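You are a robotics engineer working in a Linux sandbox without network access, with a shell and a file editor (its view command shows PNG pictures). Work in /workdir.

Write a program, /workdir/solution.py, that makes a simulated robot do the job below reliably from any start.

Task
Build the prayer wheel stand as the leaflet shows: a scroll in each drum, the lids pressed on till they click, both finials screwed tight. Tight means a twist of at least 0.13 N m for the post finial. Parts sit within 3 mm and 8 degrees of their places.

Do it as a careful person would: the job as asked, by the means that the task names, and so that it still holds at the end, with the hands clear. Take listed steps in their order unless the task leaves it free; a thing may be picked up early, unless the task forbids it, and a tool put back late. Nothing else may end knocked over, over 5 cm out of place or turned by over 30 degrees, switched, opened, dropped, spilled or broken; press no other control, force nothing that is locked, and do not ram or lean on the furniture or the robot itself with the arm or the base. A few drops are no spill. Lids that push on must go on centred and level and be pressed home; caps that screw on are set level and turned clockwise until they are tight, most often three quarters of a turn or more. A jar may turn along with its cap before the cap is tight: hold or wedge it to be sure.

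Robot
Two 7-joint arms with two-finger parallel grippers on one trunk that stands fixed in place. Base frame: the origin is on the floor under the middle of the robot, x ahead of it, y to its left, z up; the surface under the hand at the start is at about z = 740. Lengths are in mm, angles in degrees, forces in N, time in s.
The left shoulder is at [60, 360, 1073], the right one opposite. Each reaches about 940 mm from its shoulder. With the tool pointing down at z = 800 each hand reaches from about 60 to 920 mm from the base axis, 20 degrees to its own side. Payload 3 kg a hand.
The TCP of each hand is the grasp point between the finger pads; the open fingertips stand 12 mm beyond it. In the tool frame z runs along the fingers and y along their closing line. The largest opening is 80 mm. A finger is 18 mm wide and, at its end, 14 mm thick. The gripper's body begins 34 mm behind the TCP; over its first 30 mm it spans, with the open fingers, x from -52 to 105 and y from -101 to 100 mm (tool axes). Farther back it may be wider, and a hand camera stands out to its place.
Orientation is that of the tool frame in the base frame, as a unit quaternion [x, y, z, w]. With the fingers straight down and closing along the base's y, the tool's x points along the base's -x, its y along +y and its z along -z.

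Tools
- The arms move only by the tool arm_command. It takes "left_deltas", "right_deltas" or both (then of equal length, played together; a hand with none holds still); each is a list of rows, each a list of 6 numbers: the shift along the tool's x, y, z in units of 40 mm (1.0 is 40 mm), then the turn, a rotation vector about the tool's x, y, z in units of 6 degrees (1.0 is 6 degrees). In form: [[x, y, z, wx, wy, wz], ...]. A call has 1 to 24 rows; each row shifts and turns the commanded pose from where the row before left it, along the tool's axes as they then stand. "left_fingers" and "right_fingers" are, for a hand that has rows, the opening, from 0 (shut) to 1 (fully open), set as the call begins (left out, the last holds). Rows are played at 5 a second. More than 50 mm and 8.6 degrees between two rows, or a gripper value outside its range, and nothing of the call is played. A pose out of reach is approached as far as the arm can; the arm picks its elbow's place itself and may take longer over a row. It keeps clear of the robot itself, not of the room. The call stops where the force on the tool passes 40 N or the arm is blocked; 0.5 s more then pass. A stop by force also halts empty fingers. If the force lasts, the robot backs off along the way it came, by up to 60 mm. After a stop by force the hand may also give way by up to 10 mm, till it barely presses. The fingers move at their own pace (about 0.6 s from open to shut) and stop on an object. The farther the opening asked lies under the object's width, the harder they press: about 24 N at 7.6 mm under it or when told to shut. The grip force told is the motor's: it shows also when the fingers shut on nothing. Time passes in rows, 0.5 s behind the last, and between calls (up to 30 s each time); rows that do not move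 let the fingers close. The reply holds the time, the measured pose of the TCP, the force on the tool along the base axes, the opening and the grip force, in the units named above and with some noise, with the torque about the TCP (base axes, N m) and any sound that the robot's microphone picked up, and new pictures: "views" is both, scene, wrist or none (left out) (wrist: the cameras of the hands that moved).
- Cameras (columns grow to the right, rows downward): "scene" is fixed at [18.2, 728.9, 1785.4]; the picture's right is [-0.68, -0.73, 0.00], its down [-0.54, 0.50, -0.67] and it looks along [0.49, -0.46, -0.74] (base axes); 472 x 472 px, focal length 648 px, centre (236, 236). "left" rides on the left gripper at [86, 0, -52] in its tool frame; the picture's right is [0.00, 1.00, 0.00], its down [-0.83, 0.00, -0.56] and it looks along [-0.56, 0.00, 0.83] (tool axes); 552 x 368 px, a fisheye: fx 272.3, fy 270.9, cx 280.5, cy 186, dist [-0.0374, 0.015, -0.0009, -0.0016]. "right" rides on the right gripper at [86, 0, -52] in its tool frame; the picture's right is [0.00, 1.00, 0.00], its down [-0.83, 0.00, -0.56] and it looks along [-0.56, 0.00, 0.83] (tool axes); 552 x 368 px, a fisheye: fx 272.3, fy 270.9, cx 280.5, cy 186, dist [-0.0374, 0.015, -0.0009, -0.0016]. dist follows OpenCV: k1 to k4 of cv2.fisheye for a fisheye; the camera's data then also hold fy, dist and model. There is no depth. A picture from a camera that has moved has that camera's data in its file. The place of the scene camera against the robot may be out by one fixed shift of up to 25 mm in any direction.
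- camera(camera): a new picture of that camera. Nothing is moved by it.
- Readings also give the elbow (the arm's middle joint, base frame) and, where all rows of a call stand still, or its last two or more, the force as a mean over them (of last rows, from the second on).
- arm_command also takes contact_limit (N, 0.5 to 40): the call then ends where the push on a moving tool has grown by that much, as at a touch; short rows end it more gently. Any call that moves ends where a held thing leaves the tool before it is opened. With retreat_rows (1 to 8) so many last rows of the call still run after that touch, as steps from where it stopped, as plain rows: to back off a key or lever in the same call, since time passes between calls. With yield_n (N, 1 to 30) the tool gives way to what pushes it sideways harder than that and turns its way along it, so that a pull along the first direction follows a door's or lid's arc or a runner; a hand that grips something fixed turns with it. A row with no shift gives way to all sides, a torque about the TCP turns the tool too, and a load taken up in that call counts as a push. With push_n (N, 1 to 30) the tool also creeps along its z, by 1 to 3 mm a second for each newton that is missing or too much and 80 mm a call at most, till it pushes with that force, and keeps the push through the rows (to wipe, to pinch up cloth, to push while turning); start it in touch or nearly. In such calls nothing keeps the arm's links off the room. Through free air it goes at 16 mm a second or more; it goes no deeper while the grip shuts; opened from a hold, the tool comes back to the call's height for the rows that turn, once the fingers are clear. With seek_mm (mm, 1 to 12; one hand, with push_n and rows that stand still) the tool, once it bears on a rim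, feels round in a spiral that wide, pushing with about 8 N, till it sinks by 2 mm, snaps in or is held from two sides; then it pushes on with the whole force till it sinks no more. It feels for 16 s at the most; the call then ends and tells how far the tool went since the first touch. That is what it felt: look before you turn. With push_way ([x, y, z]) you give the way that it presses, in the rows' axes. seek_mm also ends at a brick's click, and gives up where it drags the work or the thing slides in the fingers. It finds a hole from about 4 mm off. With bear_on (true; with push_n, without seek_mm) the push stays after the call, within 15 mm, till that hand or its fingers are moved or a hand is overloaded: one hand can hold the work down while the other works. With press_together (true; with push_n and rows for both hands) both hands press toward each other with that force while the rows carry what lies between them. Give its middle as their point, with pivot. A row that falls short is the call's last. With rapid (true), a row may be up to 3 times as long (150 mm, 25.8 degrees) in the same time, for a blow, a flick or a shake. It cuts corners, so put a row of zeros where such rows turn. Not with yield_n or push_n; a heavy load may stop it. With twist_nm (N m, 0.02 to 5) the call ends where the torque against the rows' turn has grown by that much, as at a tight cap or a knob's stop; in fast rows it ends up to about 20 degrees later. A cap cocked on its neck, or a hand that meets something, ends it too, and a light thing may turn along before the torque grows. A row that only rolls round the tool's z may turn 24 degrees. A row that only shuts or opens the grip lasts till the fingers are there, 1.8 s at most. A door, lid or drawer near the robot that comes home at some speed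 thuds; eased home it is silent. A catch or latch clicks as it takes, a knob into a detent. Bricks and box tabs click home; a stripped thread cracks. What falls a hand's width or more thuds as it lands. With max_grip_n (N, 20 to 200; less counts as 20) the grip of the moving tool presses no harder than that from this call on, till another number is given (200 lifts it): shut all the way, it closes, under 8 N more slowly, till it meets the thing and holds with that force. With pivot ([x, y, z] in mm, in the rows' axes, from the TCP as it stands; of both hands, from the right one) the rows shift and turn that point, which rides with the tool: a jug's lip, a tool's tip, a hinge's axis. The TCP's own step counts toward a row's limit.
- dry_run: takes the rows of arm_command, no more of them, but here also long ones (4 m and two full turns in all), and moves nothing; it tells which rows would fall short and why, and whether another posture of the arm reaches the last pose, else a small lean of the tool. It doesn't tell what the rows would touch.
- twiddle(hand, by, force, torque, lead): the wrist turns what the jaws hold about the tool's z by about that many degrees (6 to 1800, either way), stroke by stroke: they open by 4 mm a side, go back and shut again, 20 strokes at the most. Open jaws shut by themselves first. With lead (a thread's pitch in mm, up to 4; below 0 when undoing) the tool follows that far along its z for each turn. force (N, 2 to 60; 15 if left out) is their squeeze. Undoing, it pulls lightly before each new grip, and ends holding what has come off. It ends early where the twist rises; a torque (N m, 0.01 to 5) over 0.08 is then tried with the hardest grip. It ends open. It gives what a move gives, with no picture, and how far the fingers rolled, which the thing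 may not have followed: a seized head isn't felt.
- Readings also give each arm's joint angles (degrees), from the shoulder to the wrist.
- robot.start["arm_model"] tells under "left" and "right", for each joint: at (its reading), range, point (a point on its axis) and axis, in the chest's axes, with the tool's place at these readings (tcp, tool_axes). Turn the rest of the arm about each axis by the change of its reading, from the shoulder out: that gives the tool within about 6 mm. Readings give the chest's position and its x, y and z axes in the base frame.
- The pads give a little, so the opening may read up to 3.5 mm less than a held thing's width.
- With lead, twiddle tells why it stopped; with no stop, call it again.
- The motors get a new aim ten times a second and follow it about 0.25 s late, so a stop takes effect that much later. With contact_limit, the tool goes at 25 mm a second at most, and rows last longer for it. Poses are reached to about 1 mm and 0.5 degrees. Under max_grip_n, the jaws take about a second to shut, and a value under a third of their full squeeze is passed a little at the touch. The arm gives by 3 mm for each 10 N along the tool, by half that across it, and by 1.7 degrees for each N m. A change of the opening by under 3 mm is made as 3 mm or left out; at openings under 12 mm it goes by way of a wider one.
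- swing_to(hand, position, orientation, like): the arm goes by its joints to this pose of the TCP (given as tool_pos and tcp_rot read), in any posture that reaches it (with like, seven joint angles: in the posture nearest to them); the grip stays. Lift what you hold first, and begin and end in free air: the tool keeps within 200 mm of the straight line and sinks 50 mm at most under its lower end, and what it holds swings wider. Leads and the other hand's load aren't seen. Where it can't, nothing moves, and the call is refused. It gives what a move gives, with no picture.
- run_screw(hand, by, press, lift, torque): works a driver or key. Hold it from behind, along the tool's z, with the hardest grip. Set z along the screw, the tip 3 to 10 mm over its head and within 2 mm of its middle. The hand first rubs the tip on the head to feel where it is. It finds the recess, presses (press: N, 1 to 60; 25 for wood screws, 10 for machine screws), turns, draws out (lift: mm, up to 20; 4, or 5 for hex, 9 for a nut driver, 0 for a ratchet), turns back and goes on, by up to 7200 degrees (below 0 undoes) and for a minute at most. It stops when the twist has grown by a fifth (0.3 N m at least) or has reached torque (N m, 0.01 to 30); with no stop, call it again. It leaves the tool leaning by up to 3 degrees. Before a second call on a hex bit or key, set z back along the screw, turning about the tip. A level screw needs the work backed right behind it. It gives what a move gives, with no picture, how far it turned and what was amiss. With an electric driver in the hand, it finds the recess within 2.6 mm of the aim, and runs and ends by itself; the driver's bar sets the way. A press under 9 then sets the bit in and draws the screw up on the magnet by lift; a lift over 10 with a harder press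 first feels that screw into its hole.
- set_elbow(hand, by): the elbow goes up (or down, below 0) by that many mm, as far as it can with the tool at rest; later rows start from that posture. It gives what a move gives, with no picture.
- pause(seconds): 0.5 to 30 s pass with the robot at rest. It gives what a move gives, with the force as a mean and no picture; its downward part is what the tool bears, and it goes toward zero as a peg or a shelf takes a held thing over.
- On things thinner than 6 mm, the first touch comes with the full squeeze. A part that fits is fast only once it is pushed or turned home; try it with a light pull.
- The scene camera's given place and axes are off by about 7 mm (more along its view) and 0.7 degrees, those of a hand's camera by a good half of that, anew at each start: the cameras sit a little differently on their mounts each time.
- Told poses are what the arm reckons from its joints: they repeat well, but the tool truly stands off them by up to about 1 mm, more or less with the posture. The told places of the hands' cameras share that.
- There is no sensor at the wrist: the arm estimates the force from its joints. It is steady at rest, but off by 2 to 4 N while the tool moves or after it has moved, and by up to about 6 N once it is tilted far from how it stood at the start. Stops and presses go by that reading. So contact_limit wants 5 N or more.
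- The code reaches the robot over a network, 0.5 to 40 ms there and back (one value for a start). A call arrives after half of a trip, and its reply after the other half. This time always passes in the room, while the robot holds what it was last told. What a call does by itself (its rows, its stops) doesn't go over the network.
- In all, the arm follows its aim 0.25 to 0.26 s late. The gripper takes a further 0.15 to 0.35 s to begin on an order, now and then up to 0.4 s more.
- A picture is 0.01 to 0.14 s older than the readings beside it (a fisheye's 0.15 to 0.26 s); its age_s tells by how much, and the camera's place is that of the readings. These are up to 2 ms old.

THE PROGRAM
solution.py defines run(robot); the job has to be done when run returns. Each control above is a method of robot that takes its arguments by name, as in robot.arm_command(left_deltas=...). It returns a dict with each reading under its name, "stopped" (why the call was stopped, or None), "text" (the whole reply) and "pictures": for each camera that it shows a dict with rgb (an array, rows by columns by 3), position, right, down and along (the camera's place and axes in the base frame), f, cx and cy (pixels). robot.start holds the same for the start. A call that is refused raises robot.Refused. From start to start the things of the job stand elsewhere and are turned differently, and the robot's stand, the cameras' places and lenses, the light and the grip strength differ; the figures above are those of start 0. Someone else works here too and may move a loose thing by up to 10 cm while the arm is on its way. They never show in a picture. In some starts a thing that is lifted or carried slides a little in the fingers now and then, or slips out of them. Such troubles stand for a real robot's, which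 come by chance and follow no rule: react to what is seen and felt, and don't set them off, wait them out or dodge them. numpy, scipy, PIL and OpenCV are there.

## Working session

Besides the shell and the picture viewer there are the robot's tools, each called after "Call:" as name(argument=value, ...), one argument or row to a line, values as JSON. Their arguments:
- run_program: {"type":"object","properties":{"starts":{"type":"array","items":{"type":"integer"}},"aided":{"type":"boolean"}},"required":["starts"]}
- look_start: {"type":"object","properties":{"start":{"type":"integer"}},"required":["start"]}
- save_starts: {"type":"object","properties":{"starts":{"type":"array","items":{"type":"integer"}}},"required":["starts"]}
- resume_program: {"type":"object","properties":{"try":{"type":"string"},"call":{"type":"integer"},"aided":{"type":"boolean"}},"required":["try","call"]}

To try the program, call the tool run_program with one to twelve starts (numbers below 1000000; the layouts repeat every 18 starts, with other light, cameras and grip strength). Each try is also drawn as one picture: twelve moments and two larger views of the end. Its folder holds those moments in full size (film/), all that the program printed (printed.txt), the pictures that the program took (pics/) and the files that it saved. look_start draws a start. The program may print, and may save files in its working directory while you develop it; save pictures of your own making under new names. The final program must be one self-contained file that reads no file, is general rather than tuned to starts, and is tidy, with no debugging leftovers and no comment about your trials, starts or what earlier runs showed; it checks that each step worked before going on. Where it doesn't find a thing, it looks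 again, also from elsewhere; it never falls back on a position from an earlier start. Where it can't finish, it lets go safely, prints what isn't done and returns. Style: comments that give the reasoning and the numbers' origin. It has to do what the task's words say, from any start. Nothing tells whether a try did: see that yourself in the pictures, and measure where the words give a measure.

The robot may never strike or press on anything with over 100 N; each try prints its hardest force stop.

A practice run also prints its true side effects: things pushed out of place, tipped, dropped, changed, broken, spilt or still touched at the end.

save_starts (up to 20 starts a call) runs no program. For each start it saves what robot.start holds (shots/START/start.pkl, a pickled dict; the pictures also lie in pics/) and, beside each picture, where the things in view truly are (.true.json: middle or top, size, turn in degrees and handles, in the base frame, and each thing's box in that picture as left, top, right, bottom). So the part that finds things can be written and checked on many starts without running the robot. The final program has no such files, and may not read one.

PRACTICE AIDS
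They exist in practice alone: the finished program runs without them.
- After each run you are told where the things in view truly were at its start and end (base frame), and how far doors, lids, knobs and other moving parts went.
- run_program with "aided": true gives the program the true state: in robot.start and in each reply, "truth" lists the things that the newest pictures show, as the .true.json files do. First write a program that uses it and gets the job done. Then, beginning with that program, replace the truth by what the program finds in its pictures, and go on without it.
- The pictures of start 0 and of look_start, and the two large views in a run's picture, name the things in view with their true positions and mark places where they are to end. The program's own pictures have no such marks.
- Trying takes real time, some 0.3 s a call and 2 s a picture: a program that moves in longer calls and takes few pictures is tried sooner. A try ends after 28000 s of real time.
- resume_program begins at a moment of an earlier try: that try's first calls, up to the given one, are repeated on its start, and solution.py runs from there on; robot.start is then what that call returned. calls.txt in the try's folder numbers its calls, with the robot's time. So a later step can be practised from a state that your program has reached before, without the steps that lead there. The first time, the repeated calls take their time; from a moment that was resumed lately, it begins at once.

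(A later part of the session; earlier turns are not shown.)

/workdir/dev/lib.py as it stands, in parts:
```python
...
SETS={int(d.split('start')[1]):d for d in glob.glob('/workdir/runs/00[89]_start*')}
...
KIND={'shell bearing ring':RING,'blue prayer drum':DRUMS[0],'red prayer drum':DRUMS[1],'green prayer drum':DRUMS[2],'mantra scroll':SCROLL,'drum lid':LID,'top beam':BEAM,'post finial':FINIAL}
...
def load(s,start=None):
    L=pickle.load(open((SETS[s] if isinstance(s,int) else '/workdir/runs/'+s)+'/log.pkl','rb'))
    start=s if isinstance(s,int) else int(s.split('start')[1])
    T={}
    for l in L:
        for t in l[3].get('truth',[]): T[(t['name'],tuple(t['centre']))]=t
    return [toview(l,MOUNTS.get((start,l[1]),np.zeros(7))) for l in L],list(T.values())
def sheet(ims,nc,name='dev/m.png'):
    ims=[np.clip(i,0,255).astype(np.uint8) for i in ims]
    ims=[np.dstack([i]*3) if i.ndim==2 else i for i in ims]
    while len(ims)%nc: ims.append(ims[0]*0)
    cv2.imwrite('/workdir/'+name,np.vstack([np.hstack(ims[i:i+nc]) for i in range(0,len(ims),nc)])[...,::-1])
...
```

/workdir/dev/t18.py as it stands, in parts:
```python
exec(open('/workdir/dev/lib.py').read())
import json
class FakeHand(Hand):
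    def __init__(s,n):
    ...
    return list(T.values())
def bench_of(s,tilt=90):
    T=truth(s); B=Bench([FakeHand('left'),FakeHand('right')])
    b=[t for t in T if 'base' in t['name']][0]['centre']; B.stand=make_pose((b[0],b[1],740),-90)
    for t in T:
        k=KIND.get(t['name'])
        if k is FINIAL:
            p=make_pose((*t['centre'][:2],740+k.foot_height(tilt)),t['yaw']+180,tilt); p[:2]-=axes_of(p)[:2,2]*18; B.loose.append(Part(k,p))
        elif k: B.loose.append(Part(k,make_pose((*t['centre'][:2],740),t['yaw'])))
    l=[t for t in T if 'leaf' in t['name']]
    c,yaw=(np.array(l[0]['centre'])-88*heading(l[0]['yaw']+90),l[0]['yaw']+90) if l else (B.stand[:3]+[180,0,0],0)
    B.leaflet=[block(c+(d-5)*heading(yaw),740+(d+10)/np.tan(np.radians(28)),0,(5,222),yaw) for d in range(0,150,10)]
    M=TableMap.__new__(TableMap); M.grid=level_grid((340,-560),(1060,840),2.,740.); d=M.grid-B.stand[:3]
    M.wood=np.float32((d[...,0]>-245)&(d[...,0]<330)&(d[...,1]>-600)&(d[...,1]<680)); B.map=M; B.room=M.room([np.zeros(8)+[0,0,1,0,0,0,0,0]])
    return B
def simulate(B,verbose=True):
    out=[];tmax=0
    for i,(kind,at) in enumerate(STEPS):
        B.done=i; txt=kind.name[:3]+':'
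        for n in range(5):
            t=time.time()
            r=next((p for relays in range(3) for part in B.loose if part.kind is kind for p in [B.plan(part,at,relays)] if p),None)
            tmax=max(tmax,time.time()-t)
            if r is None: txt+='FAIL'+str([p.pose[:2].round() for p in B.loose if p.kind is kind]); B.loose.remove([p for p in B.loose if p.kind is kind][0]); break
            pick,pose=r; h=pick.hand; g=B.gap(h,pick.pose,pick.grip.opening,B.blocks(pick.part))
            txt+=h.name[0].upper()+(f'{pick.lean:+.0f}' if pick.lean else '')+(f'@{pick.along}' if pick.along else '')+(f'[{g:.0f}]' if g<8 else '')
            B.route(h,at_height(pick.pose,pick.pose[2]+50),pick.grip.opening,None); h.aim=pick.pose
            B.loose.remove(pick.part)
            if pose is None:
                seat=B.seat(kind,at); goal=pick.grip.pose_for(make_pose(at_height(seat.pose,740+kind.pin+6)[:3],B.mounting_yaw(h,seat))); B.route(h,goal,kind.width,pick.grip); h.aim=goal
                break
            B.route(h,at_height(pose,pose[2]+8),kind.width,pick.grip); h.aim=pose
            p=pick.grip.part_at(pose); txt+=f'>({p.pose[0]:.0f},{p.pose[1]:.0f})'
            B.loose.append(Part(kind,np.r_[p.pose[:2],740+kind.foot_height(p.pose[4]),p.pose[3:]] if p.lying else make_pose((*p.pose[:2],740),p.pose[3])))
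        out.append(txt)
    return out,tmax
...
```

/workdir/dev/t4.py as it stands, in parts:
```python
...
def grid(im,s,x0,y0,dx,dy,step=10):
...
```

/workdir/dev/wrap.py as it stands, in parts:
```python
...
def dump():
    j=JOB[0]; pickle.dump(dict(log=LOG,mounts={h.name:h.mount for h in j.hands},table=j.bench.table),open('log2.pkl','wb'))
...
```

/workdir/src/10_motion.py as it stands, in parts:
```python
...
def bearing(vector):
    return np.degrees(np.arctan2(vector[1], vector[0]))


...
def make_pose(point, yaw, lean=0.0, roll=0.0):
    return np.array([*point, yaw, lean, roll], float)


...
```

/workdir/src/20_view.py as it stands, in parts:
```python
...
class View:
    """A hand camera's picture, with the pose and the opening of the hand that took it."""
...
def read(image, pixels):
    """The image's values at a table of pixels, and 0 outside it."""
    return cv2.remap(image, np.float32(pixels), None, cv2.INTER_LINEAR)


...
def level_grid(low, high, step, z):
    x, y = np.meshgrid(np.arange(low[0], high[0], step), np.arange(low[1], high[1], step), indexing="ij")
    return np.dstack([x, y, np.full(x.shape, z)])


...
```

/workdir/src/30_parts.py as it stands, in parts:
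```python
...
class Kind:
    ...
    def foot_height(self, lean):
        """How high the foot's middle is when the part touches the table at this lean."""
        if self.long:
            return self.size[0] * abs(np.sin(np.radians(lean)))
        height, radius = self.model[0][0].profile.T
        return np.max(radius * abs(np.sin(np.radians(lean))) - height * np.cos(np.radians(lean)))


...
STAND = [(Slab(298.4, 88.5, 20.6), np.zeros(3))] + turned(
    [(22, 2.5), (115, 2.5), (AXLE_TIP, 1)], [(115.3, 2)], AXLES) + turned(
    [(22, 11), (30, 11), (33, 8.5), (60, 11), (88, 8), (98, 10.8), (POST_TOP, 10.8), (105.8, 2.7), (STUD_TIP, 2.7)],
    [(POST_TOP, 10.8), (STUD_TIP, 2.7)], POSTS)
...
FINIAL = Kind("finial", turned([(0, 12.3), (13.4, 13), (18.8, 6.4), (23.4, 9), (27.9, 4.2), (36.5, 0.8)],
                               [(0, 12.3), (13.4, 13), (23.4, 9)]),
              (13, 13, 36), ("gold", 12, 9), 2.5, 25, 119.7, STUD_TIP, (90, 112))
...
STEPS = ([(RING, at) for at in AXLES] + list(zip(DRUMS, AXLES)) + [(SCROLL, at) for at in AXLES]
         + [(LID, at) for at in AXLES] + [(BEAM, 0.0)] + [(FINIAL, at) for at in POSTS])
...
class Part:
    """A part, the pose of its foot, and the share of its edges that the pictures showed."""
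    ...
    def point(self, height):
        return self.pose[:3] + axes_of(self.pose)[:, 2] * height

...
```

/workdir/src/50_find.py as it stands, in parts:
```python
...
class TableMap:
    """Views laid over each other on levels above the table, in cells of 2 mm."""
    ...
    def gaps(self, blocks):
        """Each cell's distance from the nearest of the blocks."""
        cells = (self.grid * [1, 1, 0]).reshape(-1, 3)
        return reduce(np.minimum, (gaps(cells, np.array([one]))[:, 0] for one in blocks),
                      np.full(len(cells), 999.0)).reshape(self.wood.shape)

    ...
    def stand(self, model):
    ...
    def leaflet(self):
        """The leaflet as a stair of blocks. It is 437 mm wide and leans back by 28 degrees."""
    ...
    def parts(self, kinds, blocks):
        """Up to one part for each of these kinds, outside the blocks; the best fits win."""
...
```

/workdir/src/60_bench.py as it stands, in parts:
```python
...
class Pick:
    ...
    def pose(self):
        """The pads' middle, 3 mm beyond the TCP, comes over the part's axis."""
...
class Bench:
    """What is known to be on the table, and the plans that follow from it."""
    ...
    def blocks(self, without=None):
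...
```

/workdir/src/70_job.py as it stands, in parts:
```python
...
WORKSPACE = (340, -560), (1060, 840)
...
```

Call:
run_program(
  starts=[2,3,5,6,9,12,15,17],
  aided=true,
)

```text
start 2: the program ran to its end; ended at 69 s after 38 calls; force stops 0; side effects: none; picture: runs/020_start2/film.png
truly, at the start (base frame, mm): shell bearing ring middle [574.0, 143.0, 744.0], turned -73.0 degrees; blue prayer drum middle [753.0, 536.0, 765.0], turned -167.0 degrees; mantra scroll middle [764.0, 334.0, 760.0], turned -162.0 degrees; shell bearing ring middle [666.0, 16.0, 744.0], turned 159.0 degrees; red prayer drum middle [641.0, 566.0, 765.0], turned 91.0 degrees; mantra scroll middle [455.0, 311.0, 760.0], turned -34.0 degrees; shell bearing ring middle [686.0, -129.0, 744.0], turned 96.0 degrees; green prayer drum middle [477.0, 493.0, 765.0], turned -57.0 degrees; mantra scroll middle [585.0, 440.0, 760.0], turned -85.0 degrees; top beam middle [520.0, 250.0, 747.0], turned -90.0 degrees; drum lid middle [489.0, 32.0, 753.0], turned -70.0 degrees; drum lid middle [599.0, 39.0, 753.0], turned -73.0 degrees; drum lid middle [797.0, -89.0, 753.0], turned 66.0 degrees; post finial middle [715.0, 6.0, 753.0], turned 77.0 degrees; post finial middle [566.0, -57.0, 753.0], turned 33.0 degrees; wheel stand base middle [650.0, 250.0, 805.0], turned -90.0 degrees
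truly, at the end (base frame, mm): shell bearing ring middle [574.0, 143.0, 744.0], turned -73.0 degrees; blue prayer drum middle [753.0, 536.0, 765.0], turned -167.0 degrees; mantra scroll middle [764.0, 334.0, 760.0], turned -162.0 degrees; shell bearing ring middle [666.0, 16.0, 744.0], turned 159.0 degrees; red prayer drum middle [641.0, 566.0, 765.0], turned 91.0 degrees; mantra scroll middle [455.0, 311.0, 760.0], turned -34.0 degrees; shell bearing ring middle [686.0, -129.0, 744.0], turned 96.0 degrees; green prayer drum middle [477.0, 493.0, 765.0], turned -57.0 degrees; mantra scroll middle [585.0, 440.0, 760.0], turned -85.0 degrees; top beam middle [520.0, 250.0, 747.0], turned -90.0 degrees; drum lid middle [489.0, 32.0, 753.0], turned -70.0 degrees; drum lid middle [599.0, 39.0, 753.0], turned -73.0 degrees; drum lid middle [797.0, -89.0, 753.0], turned 66.0 degrees; post finial middle [715.0, 6.0, 753.0], turned 77.0 degrees; post finial middle [566.0, -57.0, 753.0], turned 33.0 degrees; wheel stand base middle [650.0, 250.0, 805.0], turned -90.0 degrees
#38   survey: table 740.34 stand [650.8 249.7 740.2 -90.0] leaf [835.2 321.7 1.0 -0.1] missing [] mounts ['[0.45 -3.07 -0.51 0.30 -0.02 0.02]', '[2.91 -4.10 1.31 0.03 0.13 -0.09]']
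#38   real 109 s; pics 18

start 3: the program ran to its end; ended at 73 s after 38 calls; force stops 0; side effects: none; picture: runs/020_start3/film.png
truly, at the start (base frame, mm): shell bearing ring middle [639.0, -231.0, 744.0], turned -177.0 degrees; blue prayer drum middle [632.0, 384.0, 765.0], turned -177.0 degrees; mantra scroll middle [722.0, 277.0, 760.0], turned -83.0 degrees; shell bearing ring middle [837.0, -196.0, 744.0], turned 124.0 degrees; red prayer drum middle [594.0, 492.0, 765.0], turned -180.0 degrees; mantra scroll middle [446.0, 275.0, 760.0], turned -7.0 degrees; shell bearing ring middle [571.0, -227.0, 744.0], turned 42.0 degrees; green prayer drum middle [527.0, 304.0, 765.0], turned 45.0 degrees; mantra scroll middle [822.0, 448.0, 760.0], turned -137.0 degrees; top beam middle [528.0, 29.0, 747.0], turned -104.0 degrees; drum lid middle [538.0, -350.0, 753.0], turned -137.0 degrees; drum lid middle [473.0, -250.0, 753.0], turned 173.0 degrees; drum lid middle [686.0, -377.0, 753.0], turned 154.0 degrees; post finial middle [753.0, 3.0, 753.0], turned 126.0 degrees; post finial middle [623.0, -178.0, 753.0], turned -17.0 degrees; wheel stand base middle [650.0, 50.0, 805.0], turned -90.0 degrees
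truly, at the end (base frame, mm): shell bearing ring middle [639.0, -231.0, 744.0], turned -177.0 degrees; blue prayer drum middle [632.0, 384.0, 765.0], turned -177.0 degrees; mantra scroll middle [722.0, 277.0, 760.0], turned -83.0 degrees; shell bearing ring middle [837.0, -196.0, 744.0], turned 124.0 degrees; red prayer drum middle [594.0, 492.0, 765.0], turned -180.0 degrees; mantra scroll middle [446.0, 275.0, 760.0], turned -7.0 degrees; shell bearing ring middle [571.0, -227.0, 744.0], turned 42.0 degrees; green prayer drum middle [527.0, 304.0, 765.0], turned 45.0 degrees; mantra scroll middle [822.0, 448.0, 760.0], turned -137.0 degrees; top beam middle [528.0, 29.0, 747.0], turned -104.0 degrees; drum lid middle [538.0, -350.0, 753.0], turned -137.0 degrees; drum lid middle [473.0, -250.0, 753.0], turned 173.0 degrees; drum lid middle [686.0, -377.0, 753.0], turned 154.0 degrees; post finial middle [753.0, 3.0, 753.0], turned 126.0 degrees; post finial middle [623.0, -178.0, 753.0], turned -17.0 degrees; spouted pot middle [1010.0, 614.0, 806.0], turned -90.0 degrees
#38   survey: table 740.18 stand [650.1 50.1 740.3 -89.9] leaf [839.4 121.5 1.0 -0.2] missing [] mounts ['[2.86 -2.28 0.35 -0.19 -0.13 0.38]', '[0.46 -0.88 0.94 0.33 -0.01 0.51]']
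#38   real 99 s; pics 18

start 5: the program ran to its end; ended at 72 s after 40 calls; force stops 0; side effects: none; picture: runs/020_start5/film.png
truly, at the start (base frame, mm): shell bearing ring middle [599.0, 47.0, 744.0], turned -139.0 degrees; blue prayer drum middle [560.0, 537.0, 765.0], turned 78.0 degrees; mantra scroll middle [780.0, 496.0, 760.0], turned 33.0 degrees; shell bearing ring middle [574.0, -89.0, 744.0], turned 9.0 degrees; red prayer drum middle [646.0, 610.0, 765.0], turned 131.0 degrees; mantra scroll middle [694.0, 503.0, 760.0], turned -33.0 degrees; shell bearing ring middle [818.0, -80.0, 744.0], turned -172.0 degrees; green prayer drum middle [759.0, 215.0, 765.0], turned -107.0 degrees; mantra scroll middle [577.0, 705.0, 760.0], turned -88.0 degrees; top beam middle [482.0, 263.0, 747.0], turned -79.0 degrees; drum lid middle [498.0, 54.0, 753.0], turned 140.0 degrees; drum lid middle [667.0, -76.0, 753.0], turned 165.0 degrees; drum lid middle [709.0, -182.0, 753.0], turned 119.0 degrees; post finial middle [604.0, -160.0, 753.0], turned 91.0 degrees; post finial middle [677.0, 50.0, 753.0], turned -142.0 degrees; wheel stand base middle [650.0, 250.0, 805.0], turned -90.0 degrees
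truly, at the end (base frame, mm): shell bearing ring middle [599.0, 47.0, 744.0], turned -139.0 degrees; blue prayer drum middle [560.0, 537.0, 765.0], turned 78.0 degrees; mantra scroll middle [780.0, 496.0, 760.0], turned 33.0 degrees; shell bearing ring middle [574.0, -89.0, 744.0], turned 9.0 degrees; red prayer drum middle [646.0, 610.0, 765.0], turned 131.0 degrees; mantra scroll middle [694.0, 503.0, 760.0], turned -33.0 degrees; shell bearing ring middle [818.0, -80.0, 744.0], turned -172.0 degrees; green prayer drum middle [759.0, 215.0, 765.0], turned -107.0 degrees; mantra scroll middle [577.0, 705.0, 760.0], turned -88.0 degrees; top beam middle [482.0, 263.0, 747.0], turned -79.0 degrees; drum lid middle [498.0, 54.0, 753.0], turned 140.0 degrees; drum lid middle [667.0, -76.0, 753.0], turned 165.0 degrees; drum lid middle [709.0, -182.0, 753.0], turned 119.0 degrees; post finial middle [604.0, -160.0, 753.0], turned 91.0 degrees; post finial middle [677.0, 50.0, 753.0], turned -142.0 degrees; wheel stand base middle [650.0, 250.0, 805.0], turned -90.0 degrees
#40   survey: table 740.27 stand [650.0 249.8 740.5 -90.0] leaf [837.0 211.8 1.0 -0.1] missing [] mounts ['[-0.60 -3.59 -6.81 0.04 0.12 -0.39]', '[0.11 -1.94 6.38 -0.29 0.37 -0.09]']
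#40   real 104 s; pics 18

start 6: the program ran to its end; ended at 73 s after 40 calls; force stops 0; side effects: none; picture: runs/020_start6/film.png
truly, at the start (base frame, mm): shell bearing ring middle [514.0, -128.0, 744.0], turned -84.0 degrees; blue prayer drum middle [686.0, 534.0, 765.0], turned 80.0 degrees; mantra scroll middle [726.0, 374.0, 760.0], turned 137.0 degrees; shell bearing ring middle [487.0, -214.0, 744.0], turned 57.0 degrees; red prayer drum middle [619.0, 373.0, 765.0], turned -165.0 degrees; mantra scroll middle [447.0, 322.0, 760.0], turned 140.0 degrees; shell bearing ring middle [572.0, 144.0, 744.0], turned -119.0 degrees; green prayer drum middle [756.0, 270.0, 765.0], turned -87.0 degrees; mantra scroll middle [541.0, 454.0, 760.0], turned 179.0 degrees; top beam middle [513.0, 180.0, 747.0], turned -92.0 degrees; drum lid middle [854.0, -228.0, 753.0], turned -148.0 degrees; drum lid middle [760.0, 45.0, 753.0], turned -145.0 degrees; drum lid middle [732.0, -55.0, 753.0], turned 137.0 degrees; post finial middle [598.0, -265.0, 753.0], turned 65.0 degrees; post finial middle [526.0, -39.0, 753.0], turned -112.0 degrees; wheel stand base middle [650.0, 150.0, 805.0], turned -90.0 degrees
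truly, at the end (base frame, mm): shell bearing ring middle [514.0, -128.0, 744.0], turned -84.0 degrees; blue prayer drum middle [686.0, 534.0, 765.0], turned 80.0 degrees; mantra scroll middle [726.0, 374.0, 760.0], turned 137.0 degrees; shell bearing ring middle [487.0, -214.0, 744.0], turned 57.0 degrees; red prayer drum middle [619.0, 373.0, 765.0], turned -165.0 degrees; mantra scroll middle [447.0, 322.0, 760.0], turned 140.0 degrees; shell bearing ring middle [572.0, 144.0, 744.0], turned -119.0 degrees; green prayer drum middle [756.0, 270.0, 765.0], turned -87.0 degrees; mantra scroll middle [541.0, 454.0, 760.0], turned 179.0 degrees; top beam middle [513.0, 180.0, 747.0], turned -92.0 degrees; drum lid middle [854.0, -228.0, 753.0], turned -148.0 degrees; drum lid middle [760.0, 45.0, 753.0], turned -145.0 degrees; drum lid middle [732.0, -55.0, 753.0], turned 137.0 degrees; post finial middle [598.0, -265.0, 753.0], turned 65.0 degrees; post finial middle [526.0, -39.0, 753.0], turned -112.0 degrees; wheel stand base middle [650.0, 150.0, 805.0], turned -90.0 degrees
#40   survey: table 740.44 stand [650.3 150.0 740.5 -90.1] leaf [837.0 87.8 1.0 -0.1] missing [] mounts ['[2.77 -0.39 -7.27 -0.18 -0.43 0.33]', '[2.78 0.89 -5.93 -0.18 -0.35 0.28]']
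#40   real 100 s; pics 18

start 9: the program ran to its end; ended at 70 s after 38 calls; force stops 0; side effects: none; picture: runs/020_start9/film.png
truly, at the start (base frame, mm): shell bearing ring middle [780.0, -146.0, 744.0], turned 98.0 degrees; blue prayer drum middle [477.0, 572.0, 765.0], turned 12.0 degrees; mantra scroll middle [641.0, 474.0, 760.0], turned 34.0 degrees; shell bearing ring middle [747.0, 86.0, 744.0], turned -97.0 degrees; red prayer drum middle [785.0, 636.0, 765.0], turned -89.0 degrees; mantra scroll middle [679.0, 553.0, 760.0], turned -49.0 degrees; shell bearing ring middle [835.0, -86.0, 744.0], turned -27.0 degrees; green prayer drum middle [740.0, 200.0, 765.0], turned 94.0 degrees; mantra scroll middle [665.0, 718.0, 760.0], turned 27.0 degrees; top beam middle [512.0, 234.0, 747.0], turned -71.0 degrees; drum lid middle [534.0, 12.0, 753.0], turned 116.0 degrees; drum lid middle [450.0, -11.0, 753.0], turned -85.0 degrees; drum lid middle [729.0, 20.0, 753.0], turned 103.0 degrees; post finial middle [634.0, 17.0, 753.0], turned 180.0 degrees; post finial middle [502.0, -160.0, 753.0], turned -148.0 degrees; wheel stand base middle [650.0, 250.0, 805.0], turned -90.0 degrees
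truly, at the end (base frame, mm): shell bearing ring middle [780.0, -146.0, 744.0], turned 98.0 degrees; blue prayer drum middle [477.0, 572.0, 765.0], turned 12.0 degrees; mantra scroll middle [641.0, 474.0, 760.0], turned 34.0 degrees; shell bearing ring middle [747.0, 86.0, 744.0], turned -97.0 degrees; red prayer drum middle [785.0, 636.0, 765.0], turned -89.0 degrees; mantra scroll middle [679.0, 553.0, 760.0], turned -49.0 degrees; shell bearing ring middle [835.0, -86.0, 744.0], turned -27.0 degrees; green prayer drum middle [740.0, 200.0, 765.0], turned 94.0 degrees; mantra scroll middle [665.0, 718.0, 760.0], turned 27.0 degrees; top beam middle [512.0, 234.0, 747.0], turned -71.0 degrees; drum lid middle [534.0, 12.0, 753.0], turned 116.0 degrees; drum lid middle [450.0, -11.0, 753.0], turned -85.0 degrees; drum lid middle [729.0, 20.0, 753.0], turned 103.0 degrees; post finial middle [634.0, 17.0, 753.0], turned 180.0 degrees; post finial middle [502.0, -160.0, 753.0], turned -148.0 degrees; wheel stand base middle [650.0, 250.0, 805.0], turned -90.0 degrees
#38   survey: table 740.32 stand [650.2 249.3 740.4 -90.1] leaf [850.2 235.1 1.0 -0.3] missing [] mounts ['[1.57 2.78 -4.05 -0.07 -0.29 0.15]', '[2.13 -1.87 -0.89 -0.21 -0.09 0.24]']
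#38   real 100 s; pics 18

start 12: the program ran to its end; ended at 70 s after 38 calls; force stops 0; side effects: none; picture: runs/020_start12/film.png
truly, at the start (base frame, mm): shell bearing ring middle [578.0, -58.0, 744.0], turned 16.0 degrees; blue prayer drum middle [722.0, 564.0, 765.0], turned -155.0 degrees; mantra scroll middle [825.0, 444.0, 760.0], turned 114.0 degrees; shell bearing ring middle [744.0, -190.0, 744.0], turned -44.0 degrees; red prayer drum middle [518.0, 480.0, 765.0], turned 95.0 degrees; mantra scroll middle [744.0, 269.0, 760.0], turned -97.0 degrees; shell bearing ring middle [557.0, 30.0, 744.0], turned 114.0 degrees; green prayer drum middle [457.0, 222.0, 765.0], turned 140.0 degrees; mantra scroll middle [808.0, 535.0, 760.0], turned 64.0 degrees; top beam middle [534.0, 214.0, 747.0], turned -88.0 degrees; drum lid middle [460.0, 110.0, 753.0], turned 16.0 degrees; drum lid middle [742.0, 21.0, 753.0], turned 92.0 degrees; drum lid middle [481.0, -165.0, 753.0], turned 50.0 degrees; post finial middle [642.0, -64.0, 753.0], turned 156.0 degrees; post finial middle [579.0, -119.0, 753.0], turned -110.0 degrees; wheel stand base middle [650.0, 250.0, 805.0], turned -90.0 degrees
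truly, at the end (base frame, mm): shell bearing ring middle [578.0, -58.0, 744.0], turned 16.0 degrees; blue prayer drum middle [722.0, 564.0, 765.0], turned -155.0 degrees; mantra scroll middle [825.0, 444.0, 760.0], turned 114.0 degrees; shell bearing ring middle [744.0, -190.0, 744.0], turned -44.0 degrees; red prayer drum middle [518.0, 480.0, 765.0], turned 95.0 degrees; mantra scroll middle [744.0, 269.0, 760.0], turned -97.0 degrees; shell bearing ring middle [557.0, 30.0, 744.0], turned 114.0 degrees; green prayer drum middle [457.0, 222.0, 765.0], turned 140.0 degrees; mantra scroll middle [808.0, 535.0, 760.0], turned 64.0 degrees; top beam middle [534.0, 214.0, 747.0], turned -88.0 degrees; drum lid middle [460.0, 110.0, 753.0], turned 16.0 degrees; drum lid middle [742.0, 21.0, 753.0], turned 92.0 degrees; drum lid middle [481.0, -165.0, 753.0], turned 50.0 degrees; post finial middle [642.0, -64.0, 753.0], turned 156.0 degrees; post finial middle [579.0, -119.0, 753.0], turned -110.0 degrees; wheel stand base middle [650.0, 250.0, 805.0], turned -90.0 degrees
#38   survey: table 740.64 stand [650.1 249.8 740.7 -90.1] leaf [847.2 163.7 1.0 -0.1] missing [] mounts ['[4.28 0.54 -1.51 -0.04 -0.17 -0.18]', '[-1.03 0.32 -2.32 0.32 0.48 -0.16]']
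#38   real 100 s; pics 18

start 15: the program ran to its end; ended at 68 s after 38 calls; force stops 0; side effects: none; picture: runs/020_start15/film.png
truly, at the start (base frame, mm): shell bearing ring middle [442.0, 104.0, 744.0], turned -17.0 degrees; blue prayer drum middle [629.0, 608.0, 765.0], turned 71.0 degrees; mantra scroll middle [742.0, 213.0, 760.0], turned -150.0 degrees; shell bearing ring middle [757.0, -58.0, 744.0], turned 82.0 degrees; red prayer drum middle [659.0, 455.0, 765.0], turned -179.0 degrees; mantra scroll middle [521.0, 481.0, 760.0], turned -178.0 degrees; shell bearing ring middle [541.0, -44.0, 744.0], turned 74.0 degrees; green prayer drum middle [759.0, 669.0, 765.0], turned 75.0 degrees; mantra scroll middle [516.0, 579.0, 760.0], turned -10.0 degrees; top beam middle [514.0, 260.0, 747.0], turned 80.0 degrees; drum lid middle [677.0, -50.0, 753.0], turned -112.0 degrees; drum lid middle [580.0, -111.0, 753.0], turned 167.0 degrees; drum lid middle [743.0, -196.0, 753.0], turned -178.0 degrees; post finial middle [596.0, -26.0, 753.0], turned 163.0 degrees; post finial middle [815.0, -86.0, 753.0], turned -106.0 degrees; wheel stand base middle [650.0, 250.0, 805.0], turned -90.0 degrees
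truly, at the end (base frame, mm): shell bearing ring middle [442.0, 104.0, 744.0], turned -17.0 degrees; blue prayer drum middle [629.0, 608.0, 765.0], turned 71.0 degrees; mantra scroll middle [742.0, 213.0, 760.0], turned -150.0 degrees; shell bearing ring middle [757.0, -58.0, 744.0], turned 82.0 degrees; red prayer drum middle [659.0, 455.0, 765.0], turned -179.0 degrees; mantra scroll middle [521.0, 481.0, 760.0], turned -178.0 degrees; shell bearing ring middle [541.0, -44.0, 744.0], turned 74.0 degrees; green prayer drum middle [759.0, 669.0, 765.0], turned 75.0 degrees; mantra scroll middle [516.0, 579.0, 760.0], turned -10.0 degrees; top beam middle [514.0, 260.0, 747.0], turned 80.0 degrees; drum lid middle [677.0, -50.0, 753.0], turned -112.0 degrees; drum lid middle [580.0, -111.0, 753.0], turned 167.0 degrees; drum lid middle [743.0, -196.0, 753.0], turned -178.0 degrees; post finial middle [596.0, -26.0, 753.0], turned 163.0 degrees; post finial middle [815.0, -86.0, 753.0], turned -106.0 degrees; wheel stand base middle [650.0, 250.0, 805.0], turned -90.0 degrees
#38   survey: table 739.94 stand [650.0 250.1 740.1 -90.0] leaf [861.8 205.3 1.0 -0.2] missing [] mounts ['[3.55 0.27 0.99 -0.22 0.02 -0.23]', '[1.71 -0.53 3.36 -0.33 -0.20 0.16]']
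#38   real 96 s; pics 18

start 17: the program ran to its end; ended at 72 s after 39 calls; force stops 0; side effects: none; picture: runs/020_start17/film.png
truly, at the start (base frame, mm): shell bearing ring middle [685.0, -282.0, 744.0], turned -97.0 degrees; blue prayer drum middle [730.0, 352.0, 765.0], turned 16.0 degrees; mantra scroll middle [815.0, 142.0, 760.0], turned -13.0 degrees; shell bearing ring middle [507.0, -313.0, 744.0], turned 34.0 degrees; red prayer drum middle [532.0, 466.0, 765.0], turned 62.0 degrees; mantra scroll middle [657.0, 429.0, 760.0], turned 172.0 degrees; shell bearing ring middle [760.0, -286.0, 744.0], turned -160.0 degrees; green prayer drum middle [540.0, 364.0, 765.0], turned 77.0 degrees; mantra scroll middle [759.0, 516.0, 760.0], turned 43.0 degrees; top beam middle [593.0, -78.0, 747.0], turned 83.0 degrees; drum lid middle [827.0, -142.0, 753.0], turned 115.0 degrees; drum lid middle [712.0, -113.0, 753.0], turned 31.0 degrees; drum lid middle [512.0, -124.0, 753.0], turned 178.0 degrees; post finial middle [619.0, -315.0, 753.0], turned 114.0 degrees; post finial middle [667.0, -183.0, 753.0], turned 176.0 degrees; wheel stand base middle [700.0, 100.0, 805.0], turned -90.0 degrees
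truly, at the end (base frame, mm): shell bearing ring middle [685.0, -282.0, 744.0], turned -97.0 degrees; blue prayer drum middle [730.0, 352.0, 765.0], turned 16.0 degrees; mantra scroll middle [815.0, 142.0, 760.0], turned -13.0 degrees; shell bearing ring middle [507.0, -313.0, 744.0], turned 34.0 degrees; red prayer drum middle [532.0, 466.0, 765.0], turned 62.0 degrees; mantra scroll middle [657.0, 429.0, 760.0], turned 172.0 degrees; shell bearing ring middle [760.0, -286.0, 744.0], turned -160.0 degrees; green prayer drum middle [540.0, 364.0, 765.0], turned 77.0 degrees; mantra scroll middle [759.0, 516.0, 760.0], turned 43.0 degrees; top beam middle [593.0, -78.0, 747.0], turned 83.0 degrees; drum lid middle [827.0, -142.0, 753.0], turned 115.0 degrees; drum lid middle [712.0, -113.0, 753.0], turned 31.0 degrees; drum lid middle [512.0, -124.0, 753.0], turned 178.0 degrees; post finial middle [619.0, -315.0, 753.0], turned 114.0 degrees; post finial middle [667.0, -183.0, 753.0], turned 176.0 degrees; wheel stand base middle [700.0, 100.0, 805.0], turned -90.0 degrees
#39   survey: table 740.47 stand [701.1 99.8 740.3 -90.0] leaf [893.4 165.5 1.0 -0.2] missing [] mounts ['[0.64 -1.30 5.04 0.11 0.04 0.11]', '[4.48 -0.44 2.85 -0.04 0.18 -0.12]']
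#39   real 99 s; pics 18
```

```bash
cd /workdir; cat >> dev/lib.py <<'E'
def load2(d):
    D=pickle.load(open('/workdir/runs/'+d+'/log2.pkl','rb')); V=[]
    for l in D['log']:
        p=dict(l['pic']); p['rgb']=cv2.imdecode(p['rgb'],1); v=View(p,D['mounts'][l['hand']],l['pose'],l['opening'])
        v.tag,v.hand,v.truth,v.log=l['tag'],l['hand'],l['truth'],l; V.append(v)
    return V,D
class FakeHand(Hand):
    def __init__(s,n):
        s.name=n; s.side=1 if n=='left' else -1; s.shoulder=np.array([60.,360.*s.side,1073.]); s.aim=make_pose((420,620*s.side,1020),0)
ALLK={k.name:k for k,_ in STEPS}
def bench_at(l,table=740.3):
    B=Bench([FakeHand('left'),FakeHand('right')]); B.table=table; B.stand=l['stand']; B.done=l['done']; B.loose=[Part(ALLK[n],p) for n,p in l['loose']]; return B
E
cat > dev/mkbench.py <<'E'
exec(open('/workdir/dev/lib.py').read())
R={}
for s in range(18):
    if s in SETS: V,T=load(s); V=[v for v in V if v.tag=='survey']
    else:
        V,D=load2(f'020_start{s}'); T=list({(t['name'],tuple(t['centre'])):t for v in V for t in v.truth}.values())
    B=Bench([]); B.table=740.3; M=TableMap(V,740.3,*WORKSPACE); B.stand=M.stand(STAND); B.leaflet=M.leaflet(); B.loose=M.parts(B.missing,B.blocks())
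    room=M.room([b for b in B.blocks() if b[5]<200])
    e=[min(np.linalg.norm((t['centre']-p.middle)[:2]) for t in T if KIND.get(t['name']) is p.kind) for p in B.loose]
    print(s,len(e),round(max(e),1),round(min(p.share for p in B.loose),2),B.leaflet[0][:2],round(bearing(B.leaflet[0][2:4])),[(t['centre'],t['yaw']) for t in T if 'leaf' in t['name']][:1])
    R[s]=(B.stand,B.leaflet,[(p.kind.name,p.pose) for p in B.loose],room)
pickle.dump(R,open('/workdir/dev/benches.pkl','wb'))
E
python3 dev/mkbench.py
python3 - <<'E'
s=open('/workdir/dev/t18.py').read()
s="exec(open('/workdir/dev/lib.py').read())\nBN=pickle.load(open('/workdir/dev/benches.pkl','rb'))\n"+'''def bench_of(s,tilt=90):
    st,lf,loose,room=BN[s]; B=Bench([FakeHand('left'),FakeHand('right')]); B.table=740.3; B.stand,B.leaflet,B.room=st,lf,room
    B.loose=[Part(ALLK[n],p.copy()) for n,p in loose]
    for p in B.loose:
        if p.kind is FINIAL: p.pose[4]=tilt; p.pose[2]=740.3+FINIAL.foot_height(tilt)
    B.map=TableMap.__new__(TableMap); B.map.grid=level_grid(*WORKSPACE,2.,740.3)
    return B
def draw(B,pose=None,op=40):
    im=np.uint8(np.clip(B.room*1.0,0,120))[...,None].repeat(3,2).copy(); g=B.map.grid.reshape(-1,3)*[1,1,0]
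    for b in B.blocks(): im[(gaps(g,b[None])[:,0]==0).reshape(im.shape[:2])]=(255,min(255,int(b[7]-740)*2),0)
    for p in B.loose:
        if p.lying: q=(p.point(36)[:2]-WORKSPACE[0])/2; cv2.circle(im,(int(q[1]),int(q[0])),2,(0,255,255),-1)
    return im[::-1,::-1]
'''+s[s.index('def simulate'):]
open('/workdir/dev/t18.py','w').write(s)
E
python3 dev/t18.py "range(18)" 90
```

```text
0 15 1.3 0.71 [903.19 216.34] 6 []
1 15 1.6 0.67 [923.76 249.28] -12 []
2 15 2.1 0.67 [835.19 321.66] -6 [([922.0, 318.0, 873.0], -96.0)]
3 15 0.9 0.68 [839.43 125.48] -9 [([928.0, 107.0, 873.0], -98.0)]
4 15 2.9 0.72 [925.76 176.72] 12 []
5 15 1.9 0.68 [837.05 211.83] -3 [([928.0, 200.0, 873.0], -94.0)]
6 15 1.2 0.66 [837.05  89.83] -3 [([925.0, 77.0, 873.0], -93.0)]
7 15 1.7 0.68 [937.05 163.83] -3 [([1025.0, 154.0, 873.0], -91.0)]
8 15 1.0 0.69 [927.76 180.72] 12 []
9 15 1.1 0.61 [848.19 235.06] -15 [([934.0, 205.0, 873.0], -105.0)]
10 15 1.6 0.73 [861.76 141.28] -12 [([952.0, 127.0, 873.0], -103.0)]
11 15 2.2 0.72 [869. 238.] 0 [([955.0, 230.0, 873.0], -90.0)]
12 15 1.1 0.69 [847.19 163.66] -6 [([935.0, 150.0, 873.0], -96.0)]
13 15 1.1 0.7 [961.19 154.34] 6 [([1049.0, 163.0, 873.0], -84.0)]
14 15 1.6 0.68 [853.  64.] 0 [([943.0, 62.0, 873.0], -91.0)]
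15 15 0.8 0.69 [861.76 205.28] -12 [([948.0, 180.0, 873.0], -103.0)]
16 15 1.1 0.7 [837.05  25.83] -3 [([926.0, 25.0, 873.0], -92.0)]
17 15 1.9 0.71 [893.43 165.48] -9 []
0 0.3s rin:R lid:R bea:L@130>(600,380)L fin:L+20>(570,220)L fin:R>(700,-100)R+20>(710,-100)R
1 0.1s rin:R>(700,-90)L scr:L-20>(830,450)L scr:L-35>(800,490)L lid:L-20>(730,-10)L bea:FAIL[array([600., 222.])] fin:R+20>(730,0)L fin:L+20>(600,20)L
2 0.2s rin:R>(650,-140)L scr:L[4] lid:R>(660,-140)L bea:L@130>(550,480)L fin:L+20[8]>(720,10)L fin:L+20>(580,10)L
3 0.2s rin:R rin:R+20>(820,-220)R lid:R lid:R bea:L@100>(550,280)L fin:FAIL[array([ 606., -173.]), array([765., -10.])] fin:FAIL[array([765., -10.])]
4 0.7s rin:R-20>(650,20)L rin:R+30[8]>(620,0)L rin:FAIL[array([832., 224.])] bea:FAIL[array([634., 217.])] fin:R+20>(650,-30)L fin:R>(780,-90)L+20>(720,-50)L
5 0.1s rin:R-20>(590,0)L gre:L[8] lid:R>(710,-80)L fin:L+20>(610,-50)L fin:FAIL[array([690.,  61.])]
6 0.2s lid:L[7] lid:R lid:R+20>(690,-110)R bea:L@60[4]>(550,380)L fin:R-35>(620,-100)L fin:R+20>(550,-80)L
7 0.4s rin:R>(670,-120)L rin:R-20>(670,-120)L blu:L-20>(790,380)L scr:L-35>(770,350)L lid:R>(640,-130)L bea:FAIL[array([644.,  98.])] fin:R+20>(640,-120)L fin:FAIL[array([850.,  21.])]
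8 0.2s rin:R>(650,-20)L scr:L-50>(830,510)L lid:R>(610,-200)L fin:R+20>(680,-50)L fin:R+20>(770,-50)R
9 0.7s rin:R+20>(680,-90)L rin:R>(690,-100)L rin:FAIL[array([747.,  85.])] bea:R@60>(530,30)L fin:L+20>(550,-70)L fin:FAIL[array([652.,  14.])]
10 0.1s rin:R rin:R rin:L[5] lid:R bea:L@60>(550,280)L fin:R+20[8]>(550,-180)L fin:R+20>(570,-190)L
11 0.1s lid:R bea:L@-60[3]>(730,440)L fin:L+20>(600,-50)L fin:FAIL[array([577., 204.])]
12 0.3s rin:R>(640,30)L bea:L-20@130>(550,480)L fin:L+20[8]>(640,0)L fin:R+20>(600,0)L
13 0.4s rin:R-20>(670,-80)L rin:R>(680,-100)L blu:L-20>(700,490)L scr:L-20>(800,500)L lid:R-35>(670,-130)L bea:L@60>(610,110)L fin:L>(710,0)R+20>(720,0)L fin:FAIL[array([849., 308.])]
14 0.2s rin:R>(670,-110)L rin:R rin:R lid:R bea:L@130[5]>(590,-140)L fin:R+20>(650,-150)L fin:L+20>(550,-130)L
15 0.2s rin:R>(690,40)L lid:R>(700,-80)L bea:L@60>(550,480)L fin:R+20>(700,-70)L fin:L+20>(600,0)L
16 0.2s lid:R bea:L-20@130>(550,330)L fin:FAIL[array([ 746., -111.]), array([778., 184.])] fin:FAIL[array([778., 184.])]
17 0.3s rin:R>(600,130)L rin:R>(650,-90)L rin:R scr:L-20>(760,350)L lid:R lid:R-20>(800,-160)R fin:L+20>(630,-140)L fin:R+20>(650,-150)L
```

```bash
cd /workdir; cat > dev/t19.py <<'E'
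import sys; __name__='m'
exec(open('/workdir/dev/t18.py').read())
ims=[]
for s in eval(sys.argv[1]):
    B=bench_of(s); im=np.ascontiguousarray(draw(B)); cv2.putText(im,str(s),(5,20),0,0.7,(255,255,255),2); ims.append(im[:,20:660])
sheet(ims,3)
E
python3 dev/t19.py "[1,3,4,5,7,9,11,13,16]"
```

```text
(no output)
```

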